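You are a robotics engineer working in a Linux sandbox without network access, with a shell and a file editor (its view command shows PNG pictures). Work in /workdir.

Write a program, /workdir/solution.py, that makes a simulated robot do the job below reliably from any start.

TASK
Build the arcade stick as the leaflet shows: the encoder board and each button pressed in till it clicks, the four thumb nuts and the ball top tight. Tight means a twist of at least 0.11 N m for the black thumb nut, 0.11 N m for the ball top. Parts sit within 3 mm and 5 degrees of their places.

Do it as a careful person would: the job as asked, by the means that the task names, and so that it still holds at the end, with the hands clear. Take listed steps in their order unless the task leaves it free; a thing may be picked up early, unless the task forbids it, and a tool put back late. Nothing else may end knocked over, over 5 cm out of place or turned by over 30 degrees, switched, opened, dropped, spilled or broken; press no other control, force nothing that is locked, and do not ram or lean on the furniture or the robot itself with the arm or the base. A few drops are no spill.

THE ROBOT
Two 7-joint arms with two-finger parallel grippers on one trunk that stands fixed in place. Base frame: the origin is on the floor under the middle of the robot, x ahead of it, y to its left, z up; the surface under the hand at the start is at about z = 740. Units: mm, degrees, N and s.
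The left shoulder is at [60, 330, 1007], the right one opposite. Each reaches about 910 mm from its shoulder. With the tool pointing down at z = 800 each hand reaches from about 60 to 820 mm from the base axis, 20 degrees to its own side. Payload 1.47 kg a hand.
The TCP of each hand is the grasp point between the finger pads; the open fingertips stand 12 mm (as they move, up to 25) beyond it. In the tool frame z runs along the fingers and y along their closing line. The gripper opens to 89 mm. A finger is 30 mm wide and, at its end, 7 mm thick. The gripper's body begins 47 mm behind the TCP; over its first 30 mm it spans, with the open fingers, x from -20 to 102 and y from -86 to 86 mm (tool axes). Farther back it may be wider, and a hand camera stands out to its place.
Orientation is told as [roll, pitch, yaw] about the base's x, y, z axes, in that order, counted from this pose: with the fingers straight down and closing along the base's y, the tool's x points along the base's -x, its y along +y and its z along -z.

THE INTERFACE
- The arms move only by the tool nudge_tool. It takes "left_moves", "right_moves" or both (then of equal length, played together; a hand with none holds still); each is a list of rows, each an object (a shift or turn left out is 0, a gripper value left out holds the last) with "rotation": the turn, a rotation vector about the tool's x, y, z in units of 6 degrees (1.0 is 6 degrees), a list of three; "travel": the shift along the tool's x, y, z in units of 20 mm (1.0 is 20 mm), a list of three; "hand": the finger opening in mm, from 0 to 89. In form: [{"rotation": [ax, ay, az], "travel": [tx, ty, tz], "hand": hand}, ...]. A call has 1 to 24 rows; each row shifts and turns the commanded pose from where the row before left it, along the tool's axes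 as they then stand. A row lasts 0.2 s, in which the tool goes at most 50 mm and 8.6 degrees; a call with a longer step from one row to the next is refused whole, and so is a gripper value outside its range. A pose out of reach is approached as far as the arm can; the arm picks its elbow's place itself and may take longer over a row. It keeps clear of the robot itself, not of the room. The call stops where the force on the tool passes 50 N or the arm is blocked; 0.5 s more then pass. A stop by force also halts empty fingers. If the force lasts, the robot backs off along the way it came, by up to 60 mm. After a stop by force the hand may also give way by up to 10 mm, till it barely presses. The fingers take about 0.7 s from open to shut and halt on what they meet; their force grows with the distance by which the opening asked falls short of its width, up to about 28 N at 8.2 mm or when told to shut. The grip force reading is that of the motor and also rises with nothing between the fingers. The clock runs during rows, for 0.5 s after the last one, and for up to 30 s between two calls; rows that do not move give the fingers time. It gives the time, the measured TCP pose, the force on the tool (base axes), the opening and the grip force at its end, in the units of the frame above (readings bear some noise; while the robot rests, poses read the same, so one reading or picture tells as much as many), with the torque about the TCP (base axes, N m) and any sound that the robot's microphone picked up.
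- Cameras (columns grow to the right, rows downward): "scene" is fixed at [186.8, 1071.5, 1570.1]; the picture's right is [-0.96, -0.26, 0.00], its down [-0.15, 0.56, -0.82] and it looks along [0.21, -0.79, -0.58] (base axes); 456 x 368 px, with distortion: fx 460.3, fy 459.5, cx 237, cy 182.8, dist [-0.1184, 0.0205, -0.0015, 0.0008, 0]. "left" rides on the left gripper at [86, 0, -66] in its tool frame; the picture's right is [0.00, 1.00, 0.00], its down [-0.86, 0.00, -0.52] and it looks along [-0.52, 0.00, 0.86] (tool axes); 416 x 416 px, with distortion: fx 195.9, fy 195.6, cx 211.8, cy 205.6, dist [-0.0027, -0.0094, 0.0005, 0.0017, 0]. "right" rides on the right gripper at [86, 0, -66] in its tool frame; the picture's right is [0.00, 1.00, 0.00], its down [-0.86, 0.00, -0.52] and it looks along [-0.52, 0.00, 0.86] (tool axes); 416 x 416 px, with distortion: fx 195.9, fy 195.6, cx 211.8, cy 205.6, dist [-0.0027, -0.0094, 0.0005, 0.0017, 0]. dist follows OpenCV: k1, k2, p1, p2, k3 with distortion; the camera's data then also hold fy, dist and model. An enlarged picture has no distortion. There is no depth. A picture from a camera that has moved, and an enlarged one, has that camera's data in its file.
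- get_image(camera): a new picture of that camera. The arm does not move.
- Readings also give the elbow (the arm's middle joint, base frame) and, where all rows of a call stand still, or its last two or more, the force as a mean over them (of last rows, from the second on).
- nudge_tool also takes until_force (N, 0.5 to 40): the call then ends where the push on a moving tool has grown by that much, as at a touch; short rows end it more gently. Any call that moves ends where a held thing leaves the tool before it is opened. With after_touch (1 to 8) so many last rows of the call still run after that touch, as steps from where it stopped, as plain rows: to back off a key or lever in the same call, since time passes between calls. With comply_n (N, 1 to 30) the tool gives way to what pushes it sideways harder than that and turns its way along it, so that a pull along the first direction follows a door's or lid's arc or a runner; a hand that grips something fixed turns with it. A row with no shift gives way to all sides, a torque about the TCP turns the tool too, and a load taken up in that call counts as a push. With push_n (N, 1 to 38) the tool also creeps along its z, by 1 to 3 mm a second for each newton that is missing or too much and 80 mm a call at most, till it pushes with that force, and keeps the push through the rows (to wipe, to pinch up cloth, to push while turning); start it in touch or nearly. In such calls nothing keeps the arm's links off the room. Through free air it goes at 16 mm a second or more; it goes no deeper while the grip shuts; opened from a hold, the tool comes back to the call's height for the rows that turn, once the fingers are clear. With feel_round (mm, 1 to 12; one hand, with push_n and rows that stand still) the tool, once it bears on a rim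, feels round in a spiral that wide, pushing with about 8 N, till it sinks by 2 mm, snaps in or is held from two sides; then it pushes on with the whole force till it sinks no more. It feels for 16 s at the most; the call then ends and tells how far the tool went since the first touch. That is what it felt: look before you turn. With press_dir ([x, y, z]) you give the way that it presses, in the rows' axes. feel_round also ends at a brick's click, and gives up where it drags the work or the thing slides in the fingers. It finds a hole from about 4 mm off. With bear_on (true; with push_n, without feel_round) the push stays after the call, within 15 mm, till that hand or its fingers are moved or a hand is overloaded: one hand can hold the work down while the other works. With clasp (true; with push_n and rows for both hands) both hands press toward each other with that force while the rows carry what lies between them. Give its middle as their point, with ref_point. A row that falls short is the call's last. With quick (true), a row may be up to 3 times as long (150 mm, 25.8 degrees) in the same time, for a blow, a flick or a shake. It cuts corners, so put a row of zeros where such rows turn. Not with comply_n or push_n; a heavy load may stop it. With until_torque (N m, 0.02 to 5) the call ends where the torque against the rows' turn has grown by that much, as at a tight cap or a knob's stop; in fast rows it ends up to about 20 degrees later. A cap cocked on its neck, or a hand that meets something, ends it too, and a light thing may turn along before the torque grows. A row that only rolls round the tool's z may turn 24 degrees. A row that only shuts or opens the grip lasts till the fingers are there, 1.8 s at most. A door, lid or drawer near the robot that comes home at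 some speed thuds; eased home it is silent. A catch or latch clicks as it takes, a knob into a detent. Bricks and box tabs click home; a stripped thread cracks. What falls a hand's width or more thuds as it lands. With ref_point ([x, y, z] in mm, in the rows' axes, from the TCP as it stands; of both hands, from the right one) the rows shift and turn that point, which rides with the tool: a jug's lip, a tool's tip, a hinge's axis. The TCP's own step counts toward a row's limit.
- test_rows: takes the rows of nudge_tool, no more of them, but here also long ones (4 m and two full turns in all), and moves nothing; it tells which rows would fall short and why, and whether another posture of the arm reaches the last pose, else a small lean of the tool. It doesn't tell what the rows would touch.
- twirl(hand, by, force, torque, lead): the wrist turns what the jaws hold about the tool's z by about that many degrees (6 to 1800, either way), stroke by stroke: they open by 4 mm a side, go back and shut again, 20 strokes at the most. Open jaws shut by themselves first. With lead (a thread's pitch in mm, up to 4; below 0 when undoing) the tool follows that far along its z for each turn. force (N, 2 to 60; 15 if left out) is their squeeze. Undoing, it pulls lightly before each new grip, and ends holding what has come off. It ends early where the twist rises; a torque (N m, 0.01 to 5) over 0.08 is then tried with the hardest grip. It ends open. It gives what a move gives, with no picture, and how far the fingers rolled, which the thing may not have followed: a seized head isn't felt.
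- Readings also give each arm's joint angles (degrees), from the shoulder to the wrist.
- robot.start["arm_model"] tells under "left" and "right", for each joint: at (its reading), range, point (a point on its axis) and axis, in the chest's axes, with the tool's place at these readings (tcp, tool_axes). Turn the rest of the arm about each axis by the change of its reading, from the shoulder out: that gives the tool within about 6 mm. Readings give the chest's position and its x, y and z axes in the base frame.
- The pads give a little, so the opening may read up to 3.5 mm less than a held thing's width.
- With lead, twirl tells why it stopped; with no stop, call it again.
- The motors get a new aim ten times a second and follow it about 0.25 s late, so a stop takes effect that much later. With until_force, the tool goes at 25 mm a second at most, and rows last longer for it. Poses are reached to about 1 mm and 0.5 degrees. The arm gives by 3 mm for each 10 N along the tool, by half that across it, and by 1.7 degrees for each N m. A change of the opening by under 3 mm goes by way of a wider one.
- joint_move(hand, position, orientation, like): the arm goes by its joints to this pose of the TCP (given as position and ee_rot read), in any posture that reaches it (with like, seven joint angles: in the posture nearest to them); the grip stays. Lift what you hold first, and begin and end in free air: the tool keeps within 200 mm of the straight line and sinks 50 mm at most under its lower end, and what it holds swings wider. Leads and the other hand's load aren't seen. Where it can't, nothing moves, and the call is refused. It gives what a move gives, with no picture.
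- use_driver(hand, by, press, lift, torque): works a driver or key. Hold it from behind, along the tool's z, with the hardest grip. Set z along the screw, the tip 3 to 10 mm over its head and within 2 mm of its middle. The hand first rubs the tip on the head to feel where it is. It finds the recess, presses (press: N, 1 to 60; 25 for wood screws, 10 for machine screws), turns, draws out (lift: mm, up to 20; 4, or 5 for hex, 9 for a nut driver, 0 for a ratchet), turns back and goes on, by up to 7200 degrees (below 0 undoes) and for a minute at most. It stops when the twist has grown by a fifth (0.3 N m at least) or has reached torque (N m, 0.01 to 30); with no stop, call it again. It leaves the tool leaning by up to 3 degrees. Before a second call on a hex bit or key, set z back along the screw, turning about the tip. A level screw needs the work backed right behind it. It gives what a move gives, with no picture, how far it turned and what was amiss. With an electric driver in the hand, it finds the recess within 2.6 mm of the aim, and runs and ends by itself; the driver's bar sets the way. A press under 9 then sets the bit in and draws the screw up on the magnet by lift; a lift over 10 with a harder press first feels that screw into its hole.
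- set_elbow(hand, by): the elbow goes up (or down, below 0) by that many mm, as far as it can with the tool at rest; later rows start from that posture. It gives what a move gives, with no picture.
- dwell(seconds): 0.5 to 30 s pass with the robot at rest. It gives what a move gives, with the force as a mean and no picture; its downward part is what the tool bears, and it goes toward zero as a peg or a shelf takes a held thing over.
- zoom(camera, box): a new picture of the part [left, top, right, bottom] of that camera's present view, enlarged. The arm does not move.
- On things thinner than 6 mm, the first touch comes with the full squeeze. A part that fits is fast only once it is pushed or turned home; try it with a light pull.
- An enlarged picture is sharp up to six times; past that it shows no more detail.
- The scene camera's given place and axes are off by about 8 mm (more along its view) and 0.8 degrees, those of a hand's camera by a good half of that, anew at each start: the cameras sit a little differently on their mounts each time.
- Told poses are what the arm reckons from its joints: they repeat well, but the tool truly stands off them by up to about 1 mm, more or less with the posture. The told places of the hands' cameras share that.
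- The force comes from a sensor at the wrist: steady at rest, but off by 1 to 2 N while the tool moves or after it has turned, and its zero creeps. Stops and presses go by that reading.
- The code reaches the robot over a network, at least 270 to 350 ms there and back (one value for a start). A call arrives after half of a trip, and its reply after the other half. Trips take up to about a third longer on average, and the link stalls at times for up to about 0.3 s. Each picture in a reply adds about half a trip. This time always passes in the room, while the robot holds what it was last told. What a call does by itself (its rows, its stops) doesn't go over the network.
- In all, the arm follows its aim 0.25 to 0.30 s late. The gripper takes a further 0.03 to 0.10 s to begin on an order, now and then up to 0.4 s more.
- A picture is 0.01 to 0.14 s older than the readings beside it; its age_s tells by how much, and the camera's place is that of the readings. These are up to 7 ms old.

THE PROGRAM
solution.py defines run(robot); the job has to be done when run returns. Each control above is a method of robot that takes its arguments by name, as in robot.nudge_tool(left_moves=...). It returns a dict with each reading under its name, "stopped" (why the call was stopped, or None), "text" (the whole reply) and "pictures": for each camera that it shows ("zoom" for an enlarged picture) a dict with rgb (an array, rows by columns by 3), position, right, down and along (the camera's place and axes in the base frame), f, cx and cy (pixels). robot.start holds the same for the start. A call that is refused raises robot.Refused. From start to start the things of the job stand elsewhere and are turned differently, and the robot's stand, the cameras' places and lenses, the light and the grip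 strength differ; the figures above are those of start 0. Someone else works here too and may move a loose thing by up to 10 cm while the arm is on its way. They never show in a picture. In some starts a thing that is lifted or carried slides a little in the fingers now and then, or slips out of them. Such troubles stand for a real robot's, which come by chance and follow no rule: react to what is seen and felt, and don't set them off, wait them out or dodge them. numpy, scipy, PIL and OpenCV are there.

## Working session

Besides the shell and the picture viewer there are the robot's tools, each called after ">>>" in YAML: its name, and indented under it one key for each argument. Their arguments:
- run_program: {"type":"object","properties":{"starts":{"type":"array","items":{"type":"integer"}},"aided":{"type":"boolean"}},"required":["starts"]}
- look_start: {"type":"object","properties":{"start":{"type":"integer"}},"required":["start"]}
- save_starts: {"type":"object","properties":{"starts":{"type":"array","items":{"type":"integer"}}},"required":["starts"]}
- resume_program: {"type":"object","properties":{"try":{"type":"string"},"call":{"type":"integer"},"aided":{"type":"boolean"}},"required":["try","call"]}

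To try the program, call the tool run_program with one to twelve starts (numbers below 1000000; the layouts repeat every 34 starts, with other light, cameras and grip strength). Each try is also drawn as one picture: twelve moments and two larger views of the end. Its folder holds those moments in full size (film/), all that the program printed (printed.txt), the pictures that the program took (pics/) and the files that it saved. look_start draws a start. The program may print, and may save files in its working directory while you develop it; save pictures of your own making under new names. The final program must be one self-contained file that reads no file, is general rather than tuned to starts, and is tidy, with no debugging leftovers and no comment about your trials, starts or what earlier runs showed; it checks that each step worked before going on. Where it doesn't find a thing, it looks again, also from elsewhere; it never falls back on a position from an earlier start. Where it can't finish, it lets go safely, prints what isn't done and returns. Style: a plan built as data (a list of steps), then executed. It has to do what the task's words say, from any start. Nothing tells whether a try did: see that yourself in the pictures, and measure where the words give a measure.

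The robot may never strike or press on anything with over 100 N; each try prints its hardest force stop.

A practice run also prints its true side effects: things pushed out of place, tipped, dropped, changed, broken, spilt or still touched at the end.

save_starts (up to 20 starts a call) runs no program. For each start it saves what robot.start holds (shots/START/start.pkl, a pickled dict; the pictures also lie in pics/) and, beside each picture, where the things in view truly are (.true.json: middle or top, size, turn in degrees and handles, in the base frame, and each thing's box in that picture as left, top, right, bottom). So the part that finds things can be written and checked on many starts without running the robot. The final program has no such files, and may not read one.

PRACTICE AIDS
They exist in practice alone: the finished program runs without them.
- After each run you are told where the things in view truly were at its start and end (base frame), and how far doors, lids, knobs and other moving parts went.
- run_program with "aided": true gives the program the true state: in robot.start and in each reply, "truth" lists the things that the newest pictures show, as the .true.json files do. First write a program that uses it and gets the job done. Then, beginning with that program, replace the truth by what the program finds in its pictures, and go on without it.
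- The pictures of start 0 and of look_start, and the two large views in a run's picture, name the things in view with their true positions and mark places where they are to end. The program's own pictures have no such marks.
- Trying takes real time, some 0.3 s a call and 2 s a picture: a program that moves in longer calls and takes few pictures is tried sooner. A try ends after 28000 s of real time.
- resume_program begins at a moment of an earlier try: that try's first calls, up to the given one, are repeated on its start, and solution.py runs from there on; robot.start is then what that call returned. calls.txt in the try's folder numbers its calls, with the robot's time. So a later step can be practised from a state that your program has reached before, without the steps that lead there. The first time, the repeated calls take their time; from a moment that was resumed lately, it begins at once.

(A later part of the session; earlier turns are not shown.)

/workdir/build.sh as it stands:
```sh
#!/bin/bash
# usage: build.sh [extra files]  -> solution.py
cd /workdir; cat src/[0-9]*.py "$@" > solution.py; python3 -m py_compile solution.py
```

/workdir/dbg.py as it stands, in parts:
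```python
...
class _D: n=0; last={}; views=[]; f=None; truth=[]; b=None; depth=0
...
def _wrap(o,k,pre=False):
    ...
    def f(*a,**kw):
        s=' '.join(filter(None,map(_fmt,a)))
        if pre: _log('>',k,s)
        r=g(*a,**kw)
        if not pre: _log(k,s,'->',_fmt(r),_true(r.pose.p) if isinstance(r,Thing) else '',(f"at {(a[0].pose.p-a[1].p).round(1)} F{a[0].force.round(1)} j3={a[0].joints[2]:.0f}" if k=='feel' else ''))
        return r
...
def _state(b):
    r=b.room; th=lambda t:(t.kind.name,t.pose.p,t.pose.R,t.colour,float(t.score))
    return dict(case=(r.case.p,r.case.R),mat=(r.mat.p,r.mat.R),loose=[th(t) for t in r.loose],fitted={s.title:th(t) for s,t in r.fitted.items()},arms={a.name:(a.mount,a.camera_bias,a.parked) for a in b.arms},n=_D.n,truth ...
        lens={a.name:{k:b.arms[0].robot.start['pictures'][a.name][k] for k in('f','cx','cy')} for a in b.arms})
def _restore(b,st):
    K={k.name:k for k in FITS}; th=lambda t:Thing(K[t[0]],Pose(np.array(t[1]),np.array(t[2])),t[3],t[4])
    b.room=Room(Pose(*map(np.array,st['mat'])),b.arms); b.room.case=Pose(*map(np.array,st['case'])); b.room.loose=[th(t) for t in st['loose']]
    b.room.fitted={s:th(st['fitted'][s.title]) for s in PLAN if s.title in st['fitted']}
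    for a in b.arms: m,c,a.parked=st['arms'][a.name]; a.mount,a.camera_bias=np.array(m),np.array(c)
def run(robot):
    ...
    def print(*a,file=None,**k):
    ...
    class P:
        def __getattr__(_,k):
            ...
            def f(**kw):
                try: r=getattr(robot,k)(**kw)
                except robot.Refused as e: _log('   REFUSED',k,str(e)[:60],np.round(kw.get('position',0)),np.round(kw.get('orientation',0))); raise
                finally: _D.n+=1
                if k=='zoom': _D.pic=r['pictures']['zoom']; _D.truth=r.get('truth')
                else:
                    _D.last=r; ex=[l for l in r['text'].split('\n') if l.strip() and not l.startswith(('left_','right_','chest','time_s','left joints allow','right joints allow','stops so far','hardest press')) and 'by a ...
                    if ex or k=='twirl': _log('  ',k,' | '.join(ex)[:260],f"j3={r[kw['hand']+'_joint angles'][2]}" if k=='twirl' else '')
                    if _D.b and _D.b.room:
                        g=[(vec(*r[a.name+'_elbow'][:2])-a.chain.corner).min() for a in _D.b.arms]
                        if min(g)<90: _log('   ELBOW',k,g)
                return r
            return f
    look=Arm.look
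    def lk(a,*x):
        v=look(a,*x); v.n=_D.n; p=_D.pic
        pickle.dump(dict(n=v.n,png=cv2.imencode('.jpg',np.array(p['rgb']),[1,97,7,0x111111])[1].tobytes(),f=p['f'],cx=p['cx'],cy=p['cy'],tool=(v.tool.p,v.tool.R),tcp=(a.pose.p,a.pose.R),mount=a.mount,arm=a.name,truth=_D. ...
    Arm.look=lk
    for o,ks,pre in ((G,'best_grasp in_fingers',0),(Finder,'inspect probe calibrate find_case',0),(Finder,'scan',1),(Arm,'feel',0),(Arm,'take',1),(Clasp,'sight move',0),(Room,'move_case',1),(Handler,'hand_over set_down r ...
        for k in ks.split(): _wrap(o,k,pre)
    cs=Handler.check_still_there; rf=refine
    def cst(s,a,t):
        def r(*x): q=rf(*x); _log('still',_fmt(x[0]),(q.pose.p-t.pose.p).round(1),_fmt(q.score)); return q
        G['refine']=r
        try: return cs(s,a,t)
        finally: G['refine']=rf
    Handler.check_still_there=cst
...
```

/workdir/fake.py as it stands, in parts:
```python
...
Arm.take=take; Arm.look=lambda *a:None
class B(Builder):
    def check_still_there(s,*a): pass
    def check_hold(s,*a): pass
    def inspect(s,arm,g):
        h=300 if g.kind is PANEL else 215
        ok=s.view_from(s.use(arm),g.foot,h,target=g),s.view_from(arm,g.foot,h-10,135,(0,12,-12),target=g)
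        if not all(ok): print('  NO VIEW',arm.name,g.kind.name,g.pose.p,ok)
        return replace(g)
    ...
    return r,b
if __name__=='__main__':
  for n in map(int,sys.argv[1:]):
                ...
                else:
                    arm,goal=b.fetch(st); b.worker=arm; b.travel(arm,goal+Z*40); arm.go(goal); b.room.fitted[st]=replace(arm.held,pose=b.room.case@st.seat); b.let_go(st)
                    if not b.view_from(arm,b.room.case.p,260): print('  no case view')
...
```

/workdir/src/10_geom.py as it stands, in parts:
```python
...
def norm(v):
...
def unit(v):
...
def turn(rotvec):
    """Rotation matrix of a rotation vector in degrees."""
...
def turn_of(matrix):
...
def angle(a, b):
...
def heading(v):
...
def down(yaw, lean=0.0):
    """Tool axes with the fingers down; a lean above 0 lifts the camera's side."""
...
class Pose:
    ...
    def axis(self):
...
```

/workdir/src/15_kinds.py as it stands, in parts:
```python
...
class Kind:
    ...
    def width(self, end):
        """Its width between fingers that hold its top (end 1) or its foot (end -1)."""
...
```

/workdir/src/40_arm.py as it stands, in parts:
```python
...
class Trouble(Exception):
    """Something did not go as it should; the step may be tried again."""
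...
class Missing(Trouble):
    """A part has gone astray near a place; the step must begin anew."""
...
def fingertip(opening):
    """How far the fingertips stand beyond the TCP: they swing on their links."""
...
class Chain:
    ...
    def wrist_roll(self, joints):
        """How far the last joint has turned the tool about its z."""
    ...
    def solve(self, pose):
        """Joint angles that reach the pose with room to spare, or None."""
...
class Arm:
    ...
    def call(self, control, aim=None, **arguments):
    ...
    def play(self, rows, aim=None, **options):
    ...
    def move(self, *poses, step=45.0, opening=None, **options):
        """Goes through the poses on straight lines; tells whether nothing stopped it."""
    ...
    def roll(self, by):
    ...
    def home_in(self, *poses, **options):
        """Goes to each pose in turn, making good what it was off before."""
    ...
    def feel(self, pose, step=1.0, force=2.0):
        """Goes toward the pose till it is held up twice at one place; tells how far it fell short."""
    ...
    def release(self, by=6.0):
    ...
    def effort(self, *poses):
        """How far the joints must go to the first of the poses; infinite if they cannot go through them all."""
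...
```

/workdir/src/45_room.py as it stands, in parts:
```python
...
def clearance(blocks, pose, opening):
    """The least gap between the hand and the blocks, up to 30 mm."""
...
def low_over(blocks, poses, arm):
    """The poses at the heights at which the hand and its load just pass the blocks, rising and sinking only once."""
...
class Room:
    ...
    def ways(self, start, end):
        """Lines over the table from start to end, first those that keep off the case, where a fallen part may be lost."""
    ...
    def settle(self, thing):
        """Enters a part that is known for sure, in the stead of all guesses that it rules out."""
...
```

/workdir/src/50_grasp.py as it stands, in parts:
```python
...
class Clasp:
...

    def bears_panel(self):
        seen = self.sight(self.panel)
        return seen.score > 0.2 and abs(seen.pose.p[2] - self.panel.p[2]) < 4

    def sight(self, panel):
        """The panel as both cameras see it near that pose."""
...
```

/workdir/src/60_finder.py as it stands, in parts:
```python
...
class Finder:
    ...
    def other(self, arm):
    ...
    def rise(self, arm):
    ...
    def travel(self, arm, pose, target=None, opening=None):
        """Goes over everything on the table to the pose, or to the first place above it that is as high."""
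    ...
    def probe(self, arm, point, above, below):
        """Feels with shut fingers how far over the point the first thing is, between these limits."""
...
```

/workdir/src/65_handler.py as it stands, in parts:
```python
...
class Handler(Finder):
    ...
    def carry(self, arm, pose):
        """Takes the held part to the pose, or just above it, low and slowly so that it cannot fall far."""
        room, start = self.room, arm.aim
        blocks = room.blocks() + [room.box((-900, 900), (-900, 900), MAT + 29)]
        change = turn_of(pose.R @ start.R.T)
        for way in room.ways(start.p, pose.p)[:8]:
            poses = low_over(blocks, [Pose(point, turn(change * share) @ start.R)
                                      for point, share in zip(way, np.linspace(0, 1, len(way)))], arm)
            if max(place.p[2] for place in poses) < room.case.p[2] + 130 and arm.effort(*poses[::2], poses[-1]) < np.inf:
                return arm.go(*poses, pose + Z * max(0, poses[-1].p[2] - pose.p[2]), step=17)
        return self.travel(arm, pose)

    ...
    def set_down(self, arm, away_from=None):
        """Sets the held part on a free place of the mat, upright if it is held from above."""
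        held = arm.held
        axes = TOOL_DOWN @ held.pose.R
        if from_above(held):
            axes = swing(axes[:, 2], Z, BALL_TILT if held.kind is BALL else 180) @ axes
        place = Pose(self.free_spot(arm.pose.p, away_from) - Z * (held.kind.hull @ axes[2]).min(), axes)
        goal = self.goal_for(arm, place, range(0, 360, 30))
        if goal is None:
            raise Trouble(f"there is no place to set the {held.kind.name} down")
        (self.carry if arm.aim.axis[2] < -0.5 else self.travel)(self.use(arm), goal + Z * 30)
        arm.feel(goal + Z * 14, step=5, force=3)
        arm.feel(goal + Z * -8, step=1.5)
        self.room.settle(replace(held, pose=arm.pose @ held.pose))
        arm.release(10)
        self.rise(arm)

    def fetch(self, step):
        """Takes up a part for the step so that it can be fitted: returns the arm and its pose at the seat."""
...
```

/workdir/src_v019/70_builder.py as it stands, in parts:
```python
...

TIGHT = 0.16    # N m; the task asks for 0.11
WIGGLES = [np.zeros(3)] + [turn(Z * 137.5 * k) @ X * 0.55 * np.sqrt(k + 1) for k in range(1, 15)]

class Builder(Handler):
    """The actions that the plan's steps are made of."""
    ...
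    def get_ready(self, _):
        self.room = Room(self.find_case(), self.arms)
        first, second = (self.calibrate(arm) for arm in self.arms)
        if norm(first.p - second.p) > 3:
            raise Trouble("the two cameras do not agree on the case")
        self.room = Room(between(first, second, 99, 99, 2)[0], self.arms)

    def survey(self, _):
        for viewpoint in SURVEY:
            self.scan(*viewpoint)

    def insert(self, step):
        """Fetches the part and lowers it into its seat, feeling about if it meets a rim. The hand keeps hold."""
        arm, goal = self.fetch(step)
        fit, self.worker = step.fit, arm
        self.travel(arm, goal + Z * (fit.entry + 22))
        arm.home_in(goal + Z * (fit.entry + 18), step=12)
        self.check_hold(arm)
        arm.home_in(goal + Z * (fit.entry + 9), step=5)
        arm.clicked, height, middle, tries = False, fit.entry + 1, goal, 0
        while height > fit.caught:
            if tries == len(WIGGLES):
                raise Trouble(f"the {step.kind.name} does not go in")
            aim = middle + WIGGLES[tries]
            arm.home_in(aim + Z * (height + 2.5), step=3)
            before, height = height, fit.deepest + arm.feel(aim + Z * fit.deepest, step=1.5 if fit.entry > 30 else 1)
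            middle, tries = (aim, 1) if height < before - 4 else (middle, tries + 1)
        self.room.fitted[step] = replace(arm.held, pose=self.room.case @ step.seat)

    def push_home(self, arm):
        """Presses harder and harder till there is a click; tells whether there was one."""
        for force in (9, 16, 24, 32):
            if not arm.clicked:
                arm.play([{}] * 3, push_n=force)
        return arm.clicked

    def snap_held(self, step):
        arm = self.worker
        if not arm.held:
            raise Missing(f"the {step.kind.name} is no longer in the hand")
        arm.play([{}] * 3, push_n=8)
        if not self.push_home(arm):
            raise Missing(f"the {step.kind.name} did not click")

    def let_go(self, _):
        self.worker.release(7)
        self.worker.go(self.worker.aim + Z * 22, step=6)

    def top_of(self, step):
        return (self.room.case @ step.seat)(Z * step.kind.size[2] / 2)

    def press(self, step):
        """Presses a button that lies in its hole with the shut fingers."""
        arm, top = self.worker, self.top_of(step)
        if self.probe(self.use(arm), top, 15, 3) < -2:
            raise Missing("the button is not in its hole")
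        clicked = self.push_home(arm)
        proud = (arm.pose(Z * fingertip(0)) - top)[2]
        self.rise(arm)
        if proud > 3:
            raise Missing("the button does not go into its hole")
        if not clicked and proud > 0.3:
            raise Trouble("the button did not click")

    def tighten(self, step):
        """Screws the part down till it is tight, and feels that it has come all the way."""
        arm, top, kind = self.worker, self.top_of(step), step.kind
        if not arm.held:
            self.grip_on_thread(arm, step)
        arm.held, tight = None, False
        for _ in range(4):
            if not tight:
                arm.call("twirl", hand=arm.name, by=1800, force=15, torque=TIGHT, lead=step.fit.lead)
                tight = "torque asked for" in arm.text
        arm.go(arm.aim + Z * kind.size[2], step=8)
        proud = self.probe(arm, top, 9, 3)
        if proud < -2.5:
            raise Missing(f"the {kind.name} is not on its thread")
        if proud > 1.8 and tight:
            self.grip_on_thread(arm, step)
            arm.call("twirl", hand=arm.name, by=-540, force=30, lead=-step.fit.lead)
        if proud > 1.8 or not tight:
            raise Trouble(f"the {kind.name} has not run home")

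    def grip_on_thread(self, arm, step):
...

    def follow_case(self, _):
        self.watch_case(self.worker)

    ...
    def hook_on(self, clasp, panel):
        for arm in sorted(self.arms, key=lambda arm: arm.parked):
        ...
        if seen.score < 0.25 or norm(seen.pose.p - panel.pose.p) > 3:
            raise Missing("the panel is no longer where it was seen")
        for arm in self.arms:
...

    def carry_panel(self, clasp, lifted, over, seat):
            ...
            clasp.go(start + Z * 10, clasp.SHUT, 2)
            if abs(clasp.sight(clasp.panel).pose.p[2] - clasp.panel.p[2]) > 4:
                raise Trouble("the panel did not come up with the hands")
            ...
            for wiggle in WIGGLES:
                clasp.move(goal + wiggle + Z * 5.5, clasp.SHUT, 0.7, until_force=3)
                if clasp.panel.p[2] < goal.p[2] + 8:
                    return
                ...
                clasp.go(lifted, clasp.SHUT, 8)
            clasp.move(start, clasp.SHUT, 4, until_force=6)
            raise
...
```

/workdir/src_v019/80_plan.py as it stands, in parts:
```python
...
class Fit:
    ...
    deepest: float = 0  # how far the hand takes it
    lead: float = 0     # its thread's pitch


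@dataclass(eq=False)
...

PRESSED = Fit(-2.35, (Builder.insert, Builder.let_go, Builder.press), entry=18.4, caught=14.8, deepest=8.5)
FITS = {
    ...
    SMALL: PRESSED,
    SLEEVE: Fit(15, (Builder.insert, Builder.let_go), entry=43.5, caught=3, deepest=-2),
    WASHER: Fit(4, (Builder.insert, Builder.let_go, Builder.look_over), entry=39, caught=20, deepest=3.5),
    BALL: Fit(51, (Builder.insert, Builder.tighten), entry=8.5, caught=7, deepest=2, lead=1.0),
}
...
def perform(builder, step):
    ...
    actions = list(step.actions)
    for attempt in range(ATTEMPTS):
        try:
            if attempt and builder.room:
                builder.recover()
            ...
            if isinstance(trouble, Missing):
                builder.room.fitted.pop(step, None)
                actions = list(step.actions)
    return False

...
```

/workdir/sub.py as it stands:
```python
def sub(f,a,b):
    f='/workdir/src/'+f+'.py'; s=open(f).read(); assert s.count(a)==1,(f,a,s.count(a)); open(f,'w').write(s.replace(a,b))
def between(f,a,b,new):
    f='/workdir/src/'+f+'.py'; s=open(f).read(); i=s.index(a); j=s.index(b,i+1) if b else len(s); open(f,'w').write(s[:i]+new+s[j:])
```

```bash
cd /workdir && cat > /tmp/e3.py <<'EOF'
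import sys; sys.path.insert(0,'/workdir')
from sub import *
sub('65_handler','(self.carry if arm.aim.axis[2] < -0.5 else self.travel)(self.use(arm)','self.carry(self.use(arm)')
sub('65_handler','''        room, start = self.room, arm.aim
''','''        if arm.aim.axis[2] > -0.5:
            self.travel(arm, Pose(arm.aim.p - Z * 150, down(180)))
        room, start = self.room, arm.aim
''')
sub('70_builder','''TIGHT = 0.16    # N m; the task asks for 0.11
''','''TIGHT, TIGHT_ENOUGH = 0.16, 0.13    # N m; the task asks for 0.11
STROKE = 105                        # how far the wrist rolls to each side of its middle when it screws
''')
sub('70_builder','''[0], self.arms)
''','''[0], self.arms)
        for arm, case in zip(self.arms, (first, second)):
            arm.skew = self.room.case.inv @ case
''')
between('70_builder','    def insert(self','    def push_home','''    def insert(self, step):
        """Fetches the part and lowers it into its seat. The hand keeps hold."""
        arm, goal = self.fetch(step)
        fit, self.worker = step.fit, arm
        self.carry(arm, goal + Z * (fit.entry + 14))
        arm.home_in(goal + Z * (fit.entry + 14), step=8)
        self.check_hold(arm)
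        if arm.feel(goal + Z * (fit.entry + 4), step=3, force=3) > 2:
            self.room.changed.append(goal.p)
            raise Trouble(f"something is in the {step.kind.name}'s way")
        arm.clicked, part = False, replace(arm.held, pose=self.room.case @ step.seat)
        try:
            self.feel_in(arm, goal, fit)
        except Missing:
            part.score = 0.5        # it has fallen, and may well be in its seat
        self.room.fitted[step] = part

    def feel_in(self, arm, goal, fit):
        """Lowers the hand to the goal, trying round about whenever the part meets a rim."""
        height, middle, tries = fit.entry + 1, goal, 0
        while height > fit.caught:
            if tries == len(WIGGLES):
                raise Trouble(f"the {arm.held.kind.name} does not go in")
            aim, before = middle + WIGGLES[tries], height
            arm.home_in(aim + Z * (height + 2.5), step=3)
            height = fit.deepest + arm.feel(aim + Z * fit.deepest, step=1.5 if fit.entry > 30 else 1)
            if fit.rubs and height > fit.caught and tries % 3 == 0:
                arm.play([{}] * 3, push_n=4, feel_round=3)
                height = (arm.pose.p - goal.p)[2]
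                aim = Pose(arm.pose.p - Z * height, goal.R)
            middle, tries = (aim, 1) if height < before - 4 else (middle, tries + 1)

''')
between('70_builder','    def snap_held','    def let_go','''    def snap_held(self, step):
        arm = self.worker
        if not arm.held:
            raise Missing(f"the {step.kind.name} is no longer in the hand", arm.pose.p)
        arm.play([{}] * 3, push_n=8)
        if not self.push_home(arm):
            raise Missing(f"the {step.kind.name} did not click", arm.pose.p)

''')
between('70_builder','    def let_go','    def follow_case','''    def let_go(self, _):
        if self.worker.held:
            self.worker.release(7)
        self.worker.go(self.worker.aim + Z * 22, step=6)

    def top_of(self, step):
        return (self.room.case @ self.worker.skew @ step.seat)(Z * step.kind.size[2] / 2)

    def press(self, step):
        """Presses a button that lies in its hole with the shut fingers."""
        arm, top = self.worker, self.top_of(step)
        if not -2 < self.probe(self.use(arm), top, 15, 3) < 17:
            raise Missing("the button is not in its hole", top)
        clicked = self.push_home(arm)
        proud = (arm.pose(Z * fingertip(0)) - top)[2]
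        self.rise(arm)
        if proud > 3:
            raise Missing("the button does not go into its hole", top)
        if not clicked and proud > 0.3:
            raise Trouble("the button did not click")

    def tighten(self, step):
        """Screws the part down till it is tight, and feels that it has come all the way."""
        arm, top, kind = self.worker, self.top_of(step), step.kind
        if not arm.held:
            self.grip_on_thread(arm, step)
        tight = self.screw(arm, step.fit.lead)
        arm.go(arm.aim + Z * kind.size[2], step=8)
        proud = self.probe(arm, top, 9, 3)
        if proud < -2.5:
            raise Missing(f"the {kind.name} is not on its thread", top)
        if proud > 1.8 and tight:
            self.grip_on_thread(arm, step)
            for _ in range(3):
                arm.roll(STROKE - arm.chain.wrist_roll(arm.joints))
                arm.call("twirl", hand=arm.name, by=-2 * STROKE, force=30, lead=-step.fit.lead)
                arm.release(8)
        if proud > 1.8 or not tight:
            raise Trouble(f"the {kind.name} has not run home")

    def screw(self, arm, lead):
        """Turns what is between the fingers, stroke by stroke; tells whether it became tight."""
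        arm.held, torque = None, TIGHT
        for _ in range(22):
            by = float(STROKE - arm.chain.wrist_roll(arm.joints))
            if by > 20:
                strokes = arm.call("twirl", hand=arm.name, by=by, force=15, torque=torque, lead=lead)["strokes"]
                if "torque asked for" in arm.text:
                    return True
                if strokes > 2:     # the fingers slide on it even with their hardest grip
                    torque = max(TIGHT_ENOUGH, torque - 0.015)
            arm.roll(-STROKE - arm.chain.wrist_roll(arm.joints))
        return False

    def grip_on_thread(self, arm, step):
        kind, top = step.kind, self.top_of(step)
        proud = self.probe(self.use(arm), top, 12, 3)
        if not -2.5 < proud < step.fit.caught + 1:
            raise Missing(f"the {kind.name} is not on its thread", top)
        tips = top + Z * (proud + kind.grip_z[0] - kind.size[2] / 2)
        pose = Pose(tips + Z * fingertip(kind.width(1)), down(heading(tips - arm.chain.shoulder) + 180))
        self.travel(arm, pose + Z * (kind.size[2] + 5), opening=kind.width(1) + 9)
        arm.feel(pose, step=3, force=3)

    def look_over(self, step):
        """Sees from two sides that the part sits in its seat."""
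        expected = self.room.fitted[step]
        seen = self.inspect(self.worker, expected) or self.inspect(self.other(self.worker), expected)
        if seen and (norm(seen.pose.p - expected.pose.p) > 3.5 or angle(seen.pose.axis, Z) > 6):
            self.room.settle(seen)
        elif seen or expected.score == SURE:
            return
        raise Missing(f"the {step.kind.name} does not sit in its seat", expected.pose.p)

''')
sub('70_builder','the panel is no longer where it was seen")','the panel is no longer where it was seen", panel.pose.p)')
sub('70_builder','if abs(clasp.sight(clasp.panel).pose.p[2] - clasp.panel.p[2]) > 4:','if not clasp.bears_panel():')
sub('70_builder','''                clasp.move(goal + wiggle + Z * 5.5, clasp.SHUT, 0.7, until_force=3)
''','''                clasp.lower(goal + wiggle + Z * 5.5, 0.7, 3)
''')
sub('70_builder','clasp.move(start, clasp.SHUT, 4, until_force=6)','clasp.lower(start, 4, 6)')
sub('50_grasp','''    def bears_panel(self''','''    def lower(self, panel, step, force):
        for _ in range(8):
            if self.move(panel, self.SHUT, step, until_force=force) or not self.arms[0].jolted:
                return

    def bears_panel(self''')
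sub('80_plan','''    lead: float = 0     # its thread's pitch
''','''    lead: float = 0     # its thread's pitch
    rubs: bool = False  # its fit is so close that it is rubbed round on the rim
''')
sub('80_plan','caught=14.8, deepest=8.5','caught=14.8, deepest=12.4')
sub('80_plan','(Builder.insert, Builder.let_go), entry=43.5, caught=3, deepest=-2)','(Builder.insert, Builder.let_go, Builder.look_over), entry=43.5, caught=3, deepest=-2, rubs=True)')
sub('80_plan','Fit(51, (Builder.insert, Builder.tighten), entry=8.5, caught=7, deepest=2,','Fit(49.1, (Builder.insert, Builder.tighten), entry=10.4, caught=8.7, deepest=4,')
sub('80_plan','''    for attempt in range(ATTEMPTS):
        try:
            if attempt and builder.room:''','''    for builder.attempt in range(ATTEMPTS):
        try:
            if builder.attempt and builder.room:''')
sub('80_plan','''                builder.room.fitted.pop(step, None)
''','''                builder.room.fitted.pop(step, None)
                builder.room.changed.append(trouble.place)
''')
EOF
python3 /tmp/e3.py; sed -i 's/ F{a\[0\].force.round(1)}/ F{_D.last[a[0].name+"_wrist_force"]}/; s/F{_D.last\[a\[0\].name+"_wrist_force"\]}/F{_D.last[a[0].name+'"'"'_wrist_force'"'"']}/' dbg.py
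python3 - <<'EOF'
s=open('/workdir/dbg.py').read()
s=s.replace("(a.mount,a.camera_bias,a.parked)","(a.mount,a.camera_bias,a.parked,(a.skew.p,a.skew.R))").replace("m,c,a.parked=st['arms'][a.name];","m,c,a.parked,k=st['arms'][a.name]; a.skew=Pose(*map(np.array,k));")
s=s.replace("'best_grasp in_fingers'","'best_grasp in_fingers with_hole'").replace("'hand_over set_down recover'","'hand_over set_down recover carry look_under'")
s=s.replace("""f"j3={r[kw['hand']+'_joint angles'][2]}" if k=='twirl' else '')""","""f"by={kw['by']:.0f} tq={kw.get('torque')} j3={r[kw['hand']+'_joint angles'][2]} j7={r[kw['hand']+'_joint angles'][6]} {r[kw['hand']+'_position']}" if k=='twirl' else '')""")
s=s.replace("        s=' '.join(filter(None,map(_fmt,a)))","        s=' '.join(filter(None,map(_fmt,a[:2] if k=='best_grasp' else a)))")
open('/workdir/dbg.py','w').write(s)
EOF
export OMP_NUM_THREADS=1 OPENBLAS_NUM_THREADS=1
python3 - <<'EOF'
s=open('/workdir/fake.py').read()
s=s.replace("b.travel(arm,goal+Z*40)","b.carry(arm,goal+Z*(st.fit.entry+14))").replace("class B(Builder):","""class B(Builder):
    def carry(s,arm,pose):
        n=arm.robot.n; j=n['jm']; flat=arm.aim.axis[2]>-.5; p=arm.aim.p; t=time.time(); super().carry(arm,pose); n['carry']+=1; n['carry_s']+=round(time.time()-t,1)
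        if n['jm']>j and not flat: print('  FALLBACK',arm.name,arm.held.kind.name,p,pose.p)""")
open('/workdir/fake.py','w').write(s)
EOF
(python3 fake.py 5 17 21 > /tmp/a.txt 2>&1 &) ; python3 fake.py 26 28 1 2>&1; sleep 5; cat /tmp/a.txt
```

```text
26 [433. 105. 806.]
   {'jm': 19, 'nudge': 2, 'scan': 6}
  FALLBACK right thumb nut [197.17 327.08 791.69] [ 413. -110.  796.]
   {'jm': 66, 'nudge': 254, 'scan': 6, 'carry': 17, 'carry_s': 2.100000000000001} [] 16s
28 [433. 105. 806.]
   {'jm': 19, 'nudge': 2, 'scan': 6}
   {'jm': 72, 'nudge': 288, 'scan': 6, 'carry': 20, 'carry_s': 1.6000000000000003} [] 17s
1 [483.  55. 806.]
   {'jm': 19, 'nudge': 2, 'scan': 6}
  FALLBACK left large button [ 252.99 -216.18  800.05] [ 463. -160.  796.]
   {'jm': 74, 'nudge': 273, 'scan': 6, 'carry': 19, 'carry_s': 1.2999999999999998, 'refused': 1} [] 18s
5 [433. 105. 806.]
   {'jm': 19, 'nudge': 2, 'scan': 6}
  FALLBACK right thumb nut [203.   333.   795.48] [ 413. -110.  796.]
  FALLBACK left large button [ 198.9  -216.93  800.05] [ 413. -110.  796.]
   {'jm': 82, 'nudge': 282, 'scan': 6, 'carry': 20, 'carry_s': 1.8000000000000005, 'refused': 1} [] 17s
17 [433. 105. 806.]
   {'jm': 19, 'nudge': 2, 'scan': 6}
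   {'jm': 61, 'nudge': 259, 'scan': 6, 'carry': 17, 'carry_s': 1.8000000000000005, 'refused': 1} [] 15s
21 [433. 105. 806.]
   {'jm': 19, 'nudge': 2, 'scan': 6}
   {'jm': 67, 'nudge': 267, 'scan': 6, 'carry': 18, 'carry_s': 1.0999999999999999, 'refused': 1} [] 20s
```

```bash
cd /workdir && cat > /tmp/e4.py <<'EOF'
import sys; sys.path.insert(0,'/workdir')
from sub import *
between('65_handler','''        room, start = self.room, arm.aim
''','''    def check_hold''','''        room, start = self.room, arm.aim
        blocks = room.blocks() + [room.box((-900, 900), (-900, 900), MAT + 29)]
        low = [block for block in blocks if block.top < room.case.p[2] + 70]
        change, least = turn_of(pose.R @ start.R.T), min(0, clearance(room.blocks(), start, arm.opening)) - 2
        for way in room.ways(start.p, pose.p)[:8]:
            poses = low_over(low, [Pose(point, turn(change * share) @ start.R)
                                   for point, share in zip(way, np.linspace(0, 1, len(way)))], arm)
            if arm.effort(*poses[::2]) < np.inf and all(clearance(blocks, place, arm.opening) > least for place in poses):
                return arm.go(*poses, pose + Z * max(0, poses[-1].p[2] - pose.p[2]), step=17)
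        return self.travel(arm, pose)

''')
EOF
python3 /tmp/e4.py; export OMP_NUM_THREADS=1 OPENBLAS_NUM_THREADS=1
(python3 fake.py 0 2 4 6 8 10 12 14 16 18 20 22 24 26 28 30 32 > /tmp/a.txt 2>&1 &) ; python3 fake.py 1 3 5 7 9 11 13 15 17 19 21 23 25 27 29 31 33 > /tmp/b.txt 2>&1; sleep 15; cat /tmp/a.txt /tmp/b.txt | grep -vE "^ +\{.*\}( \[\] [0-9]+s)?$"
```

```text
0 [433.  55. 806.]
2 [433. 105. 806.]
4 [433. 105. 806.]
6 [433. 105. 806.]
8 [483.  55. 806.]
10 [483.  55. 806.]
12 [483.  55. 806.]
14 [433. 105. 806.]
  FALLBACK right thumb nut [205.   228.   795.48] [ 413. -110.  796.]
16 [433.  55. 806.]
18 [433. 105. 806.]
20 [433.  55. 806.]
22 [433. 105. 806.]
24 [483.  55. 806.]
26 [433. 105. 806.]
28 [433. 105. 806.]
  FALLBACK right large button [ 594.   -139.    802.24] [433.   119.   861.29]
30 [433. 105. 806.]
32 [433. 105. 806.]
1 [483.  55. 806.]
  FALLBACK left large button [ 252.99 -216.18  800.05] [ 463. -160.  796.]
3 [483.  55. 806.]
5 [433. 105. 806.]
  FALLBACK left large button [ 198.9  -216.93  800.05] [ 413. -110.  796.]
7 [433.  55. 806.]
9 [433.  55. 806.]
11 [483.  55. 806.]
13 [433. 155. 806.]
15 [433. 105. 806.]
17 [433. 105. 806.]
19 [433. 105. 806.]
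21 [433. 105. 806.]
23 [433. 155. 806.]
25 [483.  55. 806.]
27 [483.   5. 806.]
29 [433. 105. 806.]
31 [483.  55. 806.]
33 [433. 105. 806.]
```

```bash
cd /workdir && export OMP_NUM_THREADS=1 OPENBLAS_NUM_THREADS=1; cat > /tmp/t2.py <<'EOF'
import sys; sys.path.insert(0,'/workdir')
import fake, dev
from fake import *
src=open('fake.py').read()
def carry(s,arm,pose):
    room,start=s.room,arm.aim
    if start.axis[2]<-.5:
        blocks = room.blocks() + [room.box((-900, 900), (-900, 900), MAT + 29)]
        low = [block for block in blocks if block.top < room.case.p[2] + 70]
        change, least = turn_of(pose.R @ start.R.T), min(0, clearance(room.blocks(), start, arm.opening)) - 2
        out=[]
        for way in room.ways(start.p, pose.p)[:8]:
            poses = low_over(low, [Pose(point, turn(change * share) @ start.R) for point, share in zip(way, np.linspace(0, 1, len(way)))], arm)
            out.append((arm.effort(*poses[::2]), min(clearance(blocks, place, arm.opening) for place in poses)-least))
            if len(out)==1: first=poses
        if not any(e<np.inf and c>0 for e,c in out):
            print(out,change,arm.joints)
            for p in first[::2]: print(p.p,round(p.yaw),arm.chain.solve(p),round(clearance(blocks,p,arm.opening)))
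    Builder.carry(s,arm,pose)
B.carry=carry
sys.argv=['',5,14,28]
exec(src[src.index("if __name__"):])
EOF
python3 /tmp/t2.py 2>&1 | cut -c1-330
```

```text
5 [433. 105. 806.]
   {'jm': 19, 'nudge': 2, 'scan': 6}
[(inf, np.float64(20.416557040895214)), (inf, np.float64(20.39074150156273)), (inf, np.float64(13.292880025598794)), (inf, np.float64(12.514884927729101)), (inf, np.float64(17.09661358193273)), (inf, np.float64(12.216786823344659)), (inf, np.float64(11.085422588251191)), (inf, np.float64(10.73089428264774))] [  -8.86    4.42 -12
[ 198.9  -216.93  825.82] -53 [  74.7    32.42    0.     94.88    3.4    60.18 -160.21] 19
[ 227.45 -202.67  825.69] -70 None 19
[ 255.99 -188.41  825.55] -87 [ 69.33  29.93   0.    99.07  -0.09  57.49 162.41] 19
[ 284.54 -174.16  825.36] -104 [ 66.41  28.69   0.   101.24  -1.39  55.46 143.34] 18
[ 313.09 -159.9   825.15] -121 [ 63.3   27.73   0.   103.07  -2.21  53.27 123.84] 18
[ 341.63 -145.64  824.92] -138 [ 60.01  27.07   0.   104.45  -2.4   51.14 103.79] 19
[ 370.18 -131.39  824.69] -155 [ 56.57  26.82   0.   105.17  -1.9   49.36  83.15] 19
[ 398.73 -117.13  824.49] -172 [ 53.05  27.06   0.   105.04  -0.76  48.23  61.97] 19
   {'jm': 81, 'nudge': 284, 'scan': 6, 'refused': 1} [] 24s
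14 [433. 105. 806.]
   {'jm': 19, 'nudge': 2, 'scan': 6}
[(inf, np.float64(17.297165222467243)), (inf, np.float64(15.003441286948515)), (inf, np.float64(14.82861716795421)), (inf, np.float64(13.037002551553428)), (inf, np.float64(13.522020701391995)), (inf, np.float64(15.691170465610845)), (inf, np.float64(14.49455625056903)), (inf, np.float64(13.249687354526472))] [  0.   0. 178.] [ 
[205.   228.   820.48] 2 [  75.43   29.93    0.    101.25   -0.     48.82 -106.55] 15
[215.8  199.2  820.48] 15 [  73.59   25.69    0.    108.03   -0.     46.28 -121.57] 15
[226.6  170.4  820.48] 28 [  71.58   21.75    0.    114.17   -0.     44.08 -136.77] 15
[237.4  141.6  820.48] 42 [  69.39   18.      0.    119.85   -0.     42.15 -152.15] 15
[248.2  112.8  820.48] 55 [  66.98   14.41    0.    125.12   -0.     40.47 -167.74] 15
[259.    84.   820.48] 68 None 15
[269.8   55.2  820.48] 81 [ 61.43   7.67   0.   134.49  -0.    37.84 160.34] 15
[280.6   26.4  820.48] 94 [ 58.25   4.53   0.   138.61  -0.    36.86 143.98] 15
[291.4   -2.4  820.48] 107 [ 54.77   1.56   0.   142.35  -0.    36.09 127.31] 15
[302.2  -31.2  820.48] 121 [ 50.98  -1.25   0.   145.68  -0.    35.57 110.33] 15
[313.   -60.   820.48] 134 [ 46.87  -3.82   0.   148.62  -0.    35.2   93.04] 15
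[341.57 -74.29 820.48] 147 [ 42.24  -2.     0.   146.55  -0.    35.45  75.23] 15
[370.14 -88.57 820.48] 160 [ 37.89   0.19   0.   144.    -0.    35.81  57.69] 15
[ 398.71 -102.86  820.48] 173 [ 33.83   2.66   0.   140.99  -0.    36.36  40.45] 15
   {'jm': 73, 'nudge': 274, 'scan': 6} [] 32s
28 [433. 105. 806.]
   {'jm': 19, 'nudge': 2, 'scan': 6}
[(np.float64(3.1854311654326395), np.float64(-0.7627434322125737)), (np.float64(3.1854311654326395), np.float64(-0.7627434322125737)), (np.float64(3.1854311654326395), np.float64(-5.251763413405683)), (np.float64(3.1854311654326395), np.float64(-0.7627434322125737)), (inf, np.float64(-0.76274343221246)), (inf, np.float64(-0.7627
[ 594.   -139.    827.24] -175 [ 19.65  27.65   0.   103.7   -0.    48.65  14.68] 11
[ 589.18 -108.65  838.24] -175 [ 22.67  27.77   0.   101.48  -0.    50.75  18.09] -3
[584.35 -78.29 838.24] -176 [25.61 29.26  0.   99.14 -0.   51.61 21.44] -3
[579.53 -47.94 838.24] -176 [28.47 30.98  0.   96.38 -0.   52.65 24.69] -3
[574.71 -17.59 838.24] -177 [31.23 33.    0.   93.1  -0.   53.91 27.85] -3
[569.88  12.76 838.24] -177 [33.88 35.35  0.   89.24 -0.   55.42 30.91] -1
[565.06  43.12 838.24] -177 [36.43 38.05  0.   84.75 -0.   57.21 33.85] 4
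[560.24  73.47 838.24] -178 [38.86 41.16  0.   79.51 -0.   59.33 36.69] 9
[555.41 103.82 838.24] -178 [41.18 44.75  0.   73.39 -0.   61.86 39.41] 13
[538.   119.   856.24] -179 [43.18 42.98  0.   73.39 -0.   63.63 41.81] 23
[508.   119.   856.24] -179 [45.04 38.11  0.   81.55 -0.   60.34 44.06] 22
[478.   119.   856.24] -179 [47.02 33.82  0.   88.61 -0.   57.58 46.45] 22
[448.   119.   863.89] -180 [49.14 29.38  0.   94.38 -0.   56.25 48.97] 30
   {'jm': 73, 'nudge': 287, 'scan': 6} [] 31s
```

```bash
cd /workdir && cat > /tmp/e5.py <<'EOF'
import sys; sys.path.insert(0,'/workdir')
from sub import *
sub('65_handler','block.top < room.case.p[2] + 70]','block.top < room.case.p[2] + 140]')
sub('65_handler','''        change, least = turn_of(pose.R @ start.R.T), min(0, clearance(room.blocks(), start, arm.opening)) - 2
        for way in room.ways(start.p, pose.p)[:8]:
''','''        short, least = turn_of(pose.R @ start.R.T), min(0, clearance(room.blocks(), start, arm.opening)) - 2
        changes = [short] + [short - 360 * unit(short)] * bool(norm(short) > 80)
        for way, change in itertools.product(room.ways(start.p, pose.p)[:8], changes):
''')
EOF
python3 /tmp/e5.py; cat > x_ball.py <<'EOF'

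ATTEMPTS=3
PLAN[:]=[PLAN[0],PLAN[2],PLAN[-3],PLAN[-1]]
_pf0=perform
def perform(b,s): return _pf0(b,s) or s.kind is SLEEVE
EOF
./build.sh dbg.py x_ball.py
```

```text
(no output)
```

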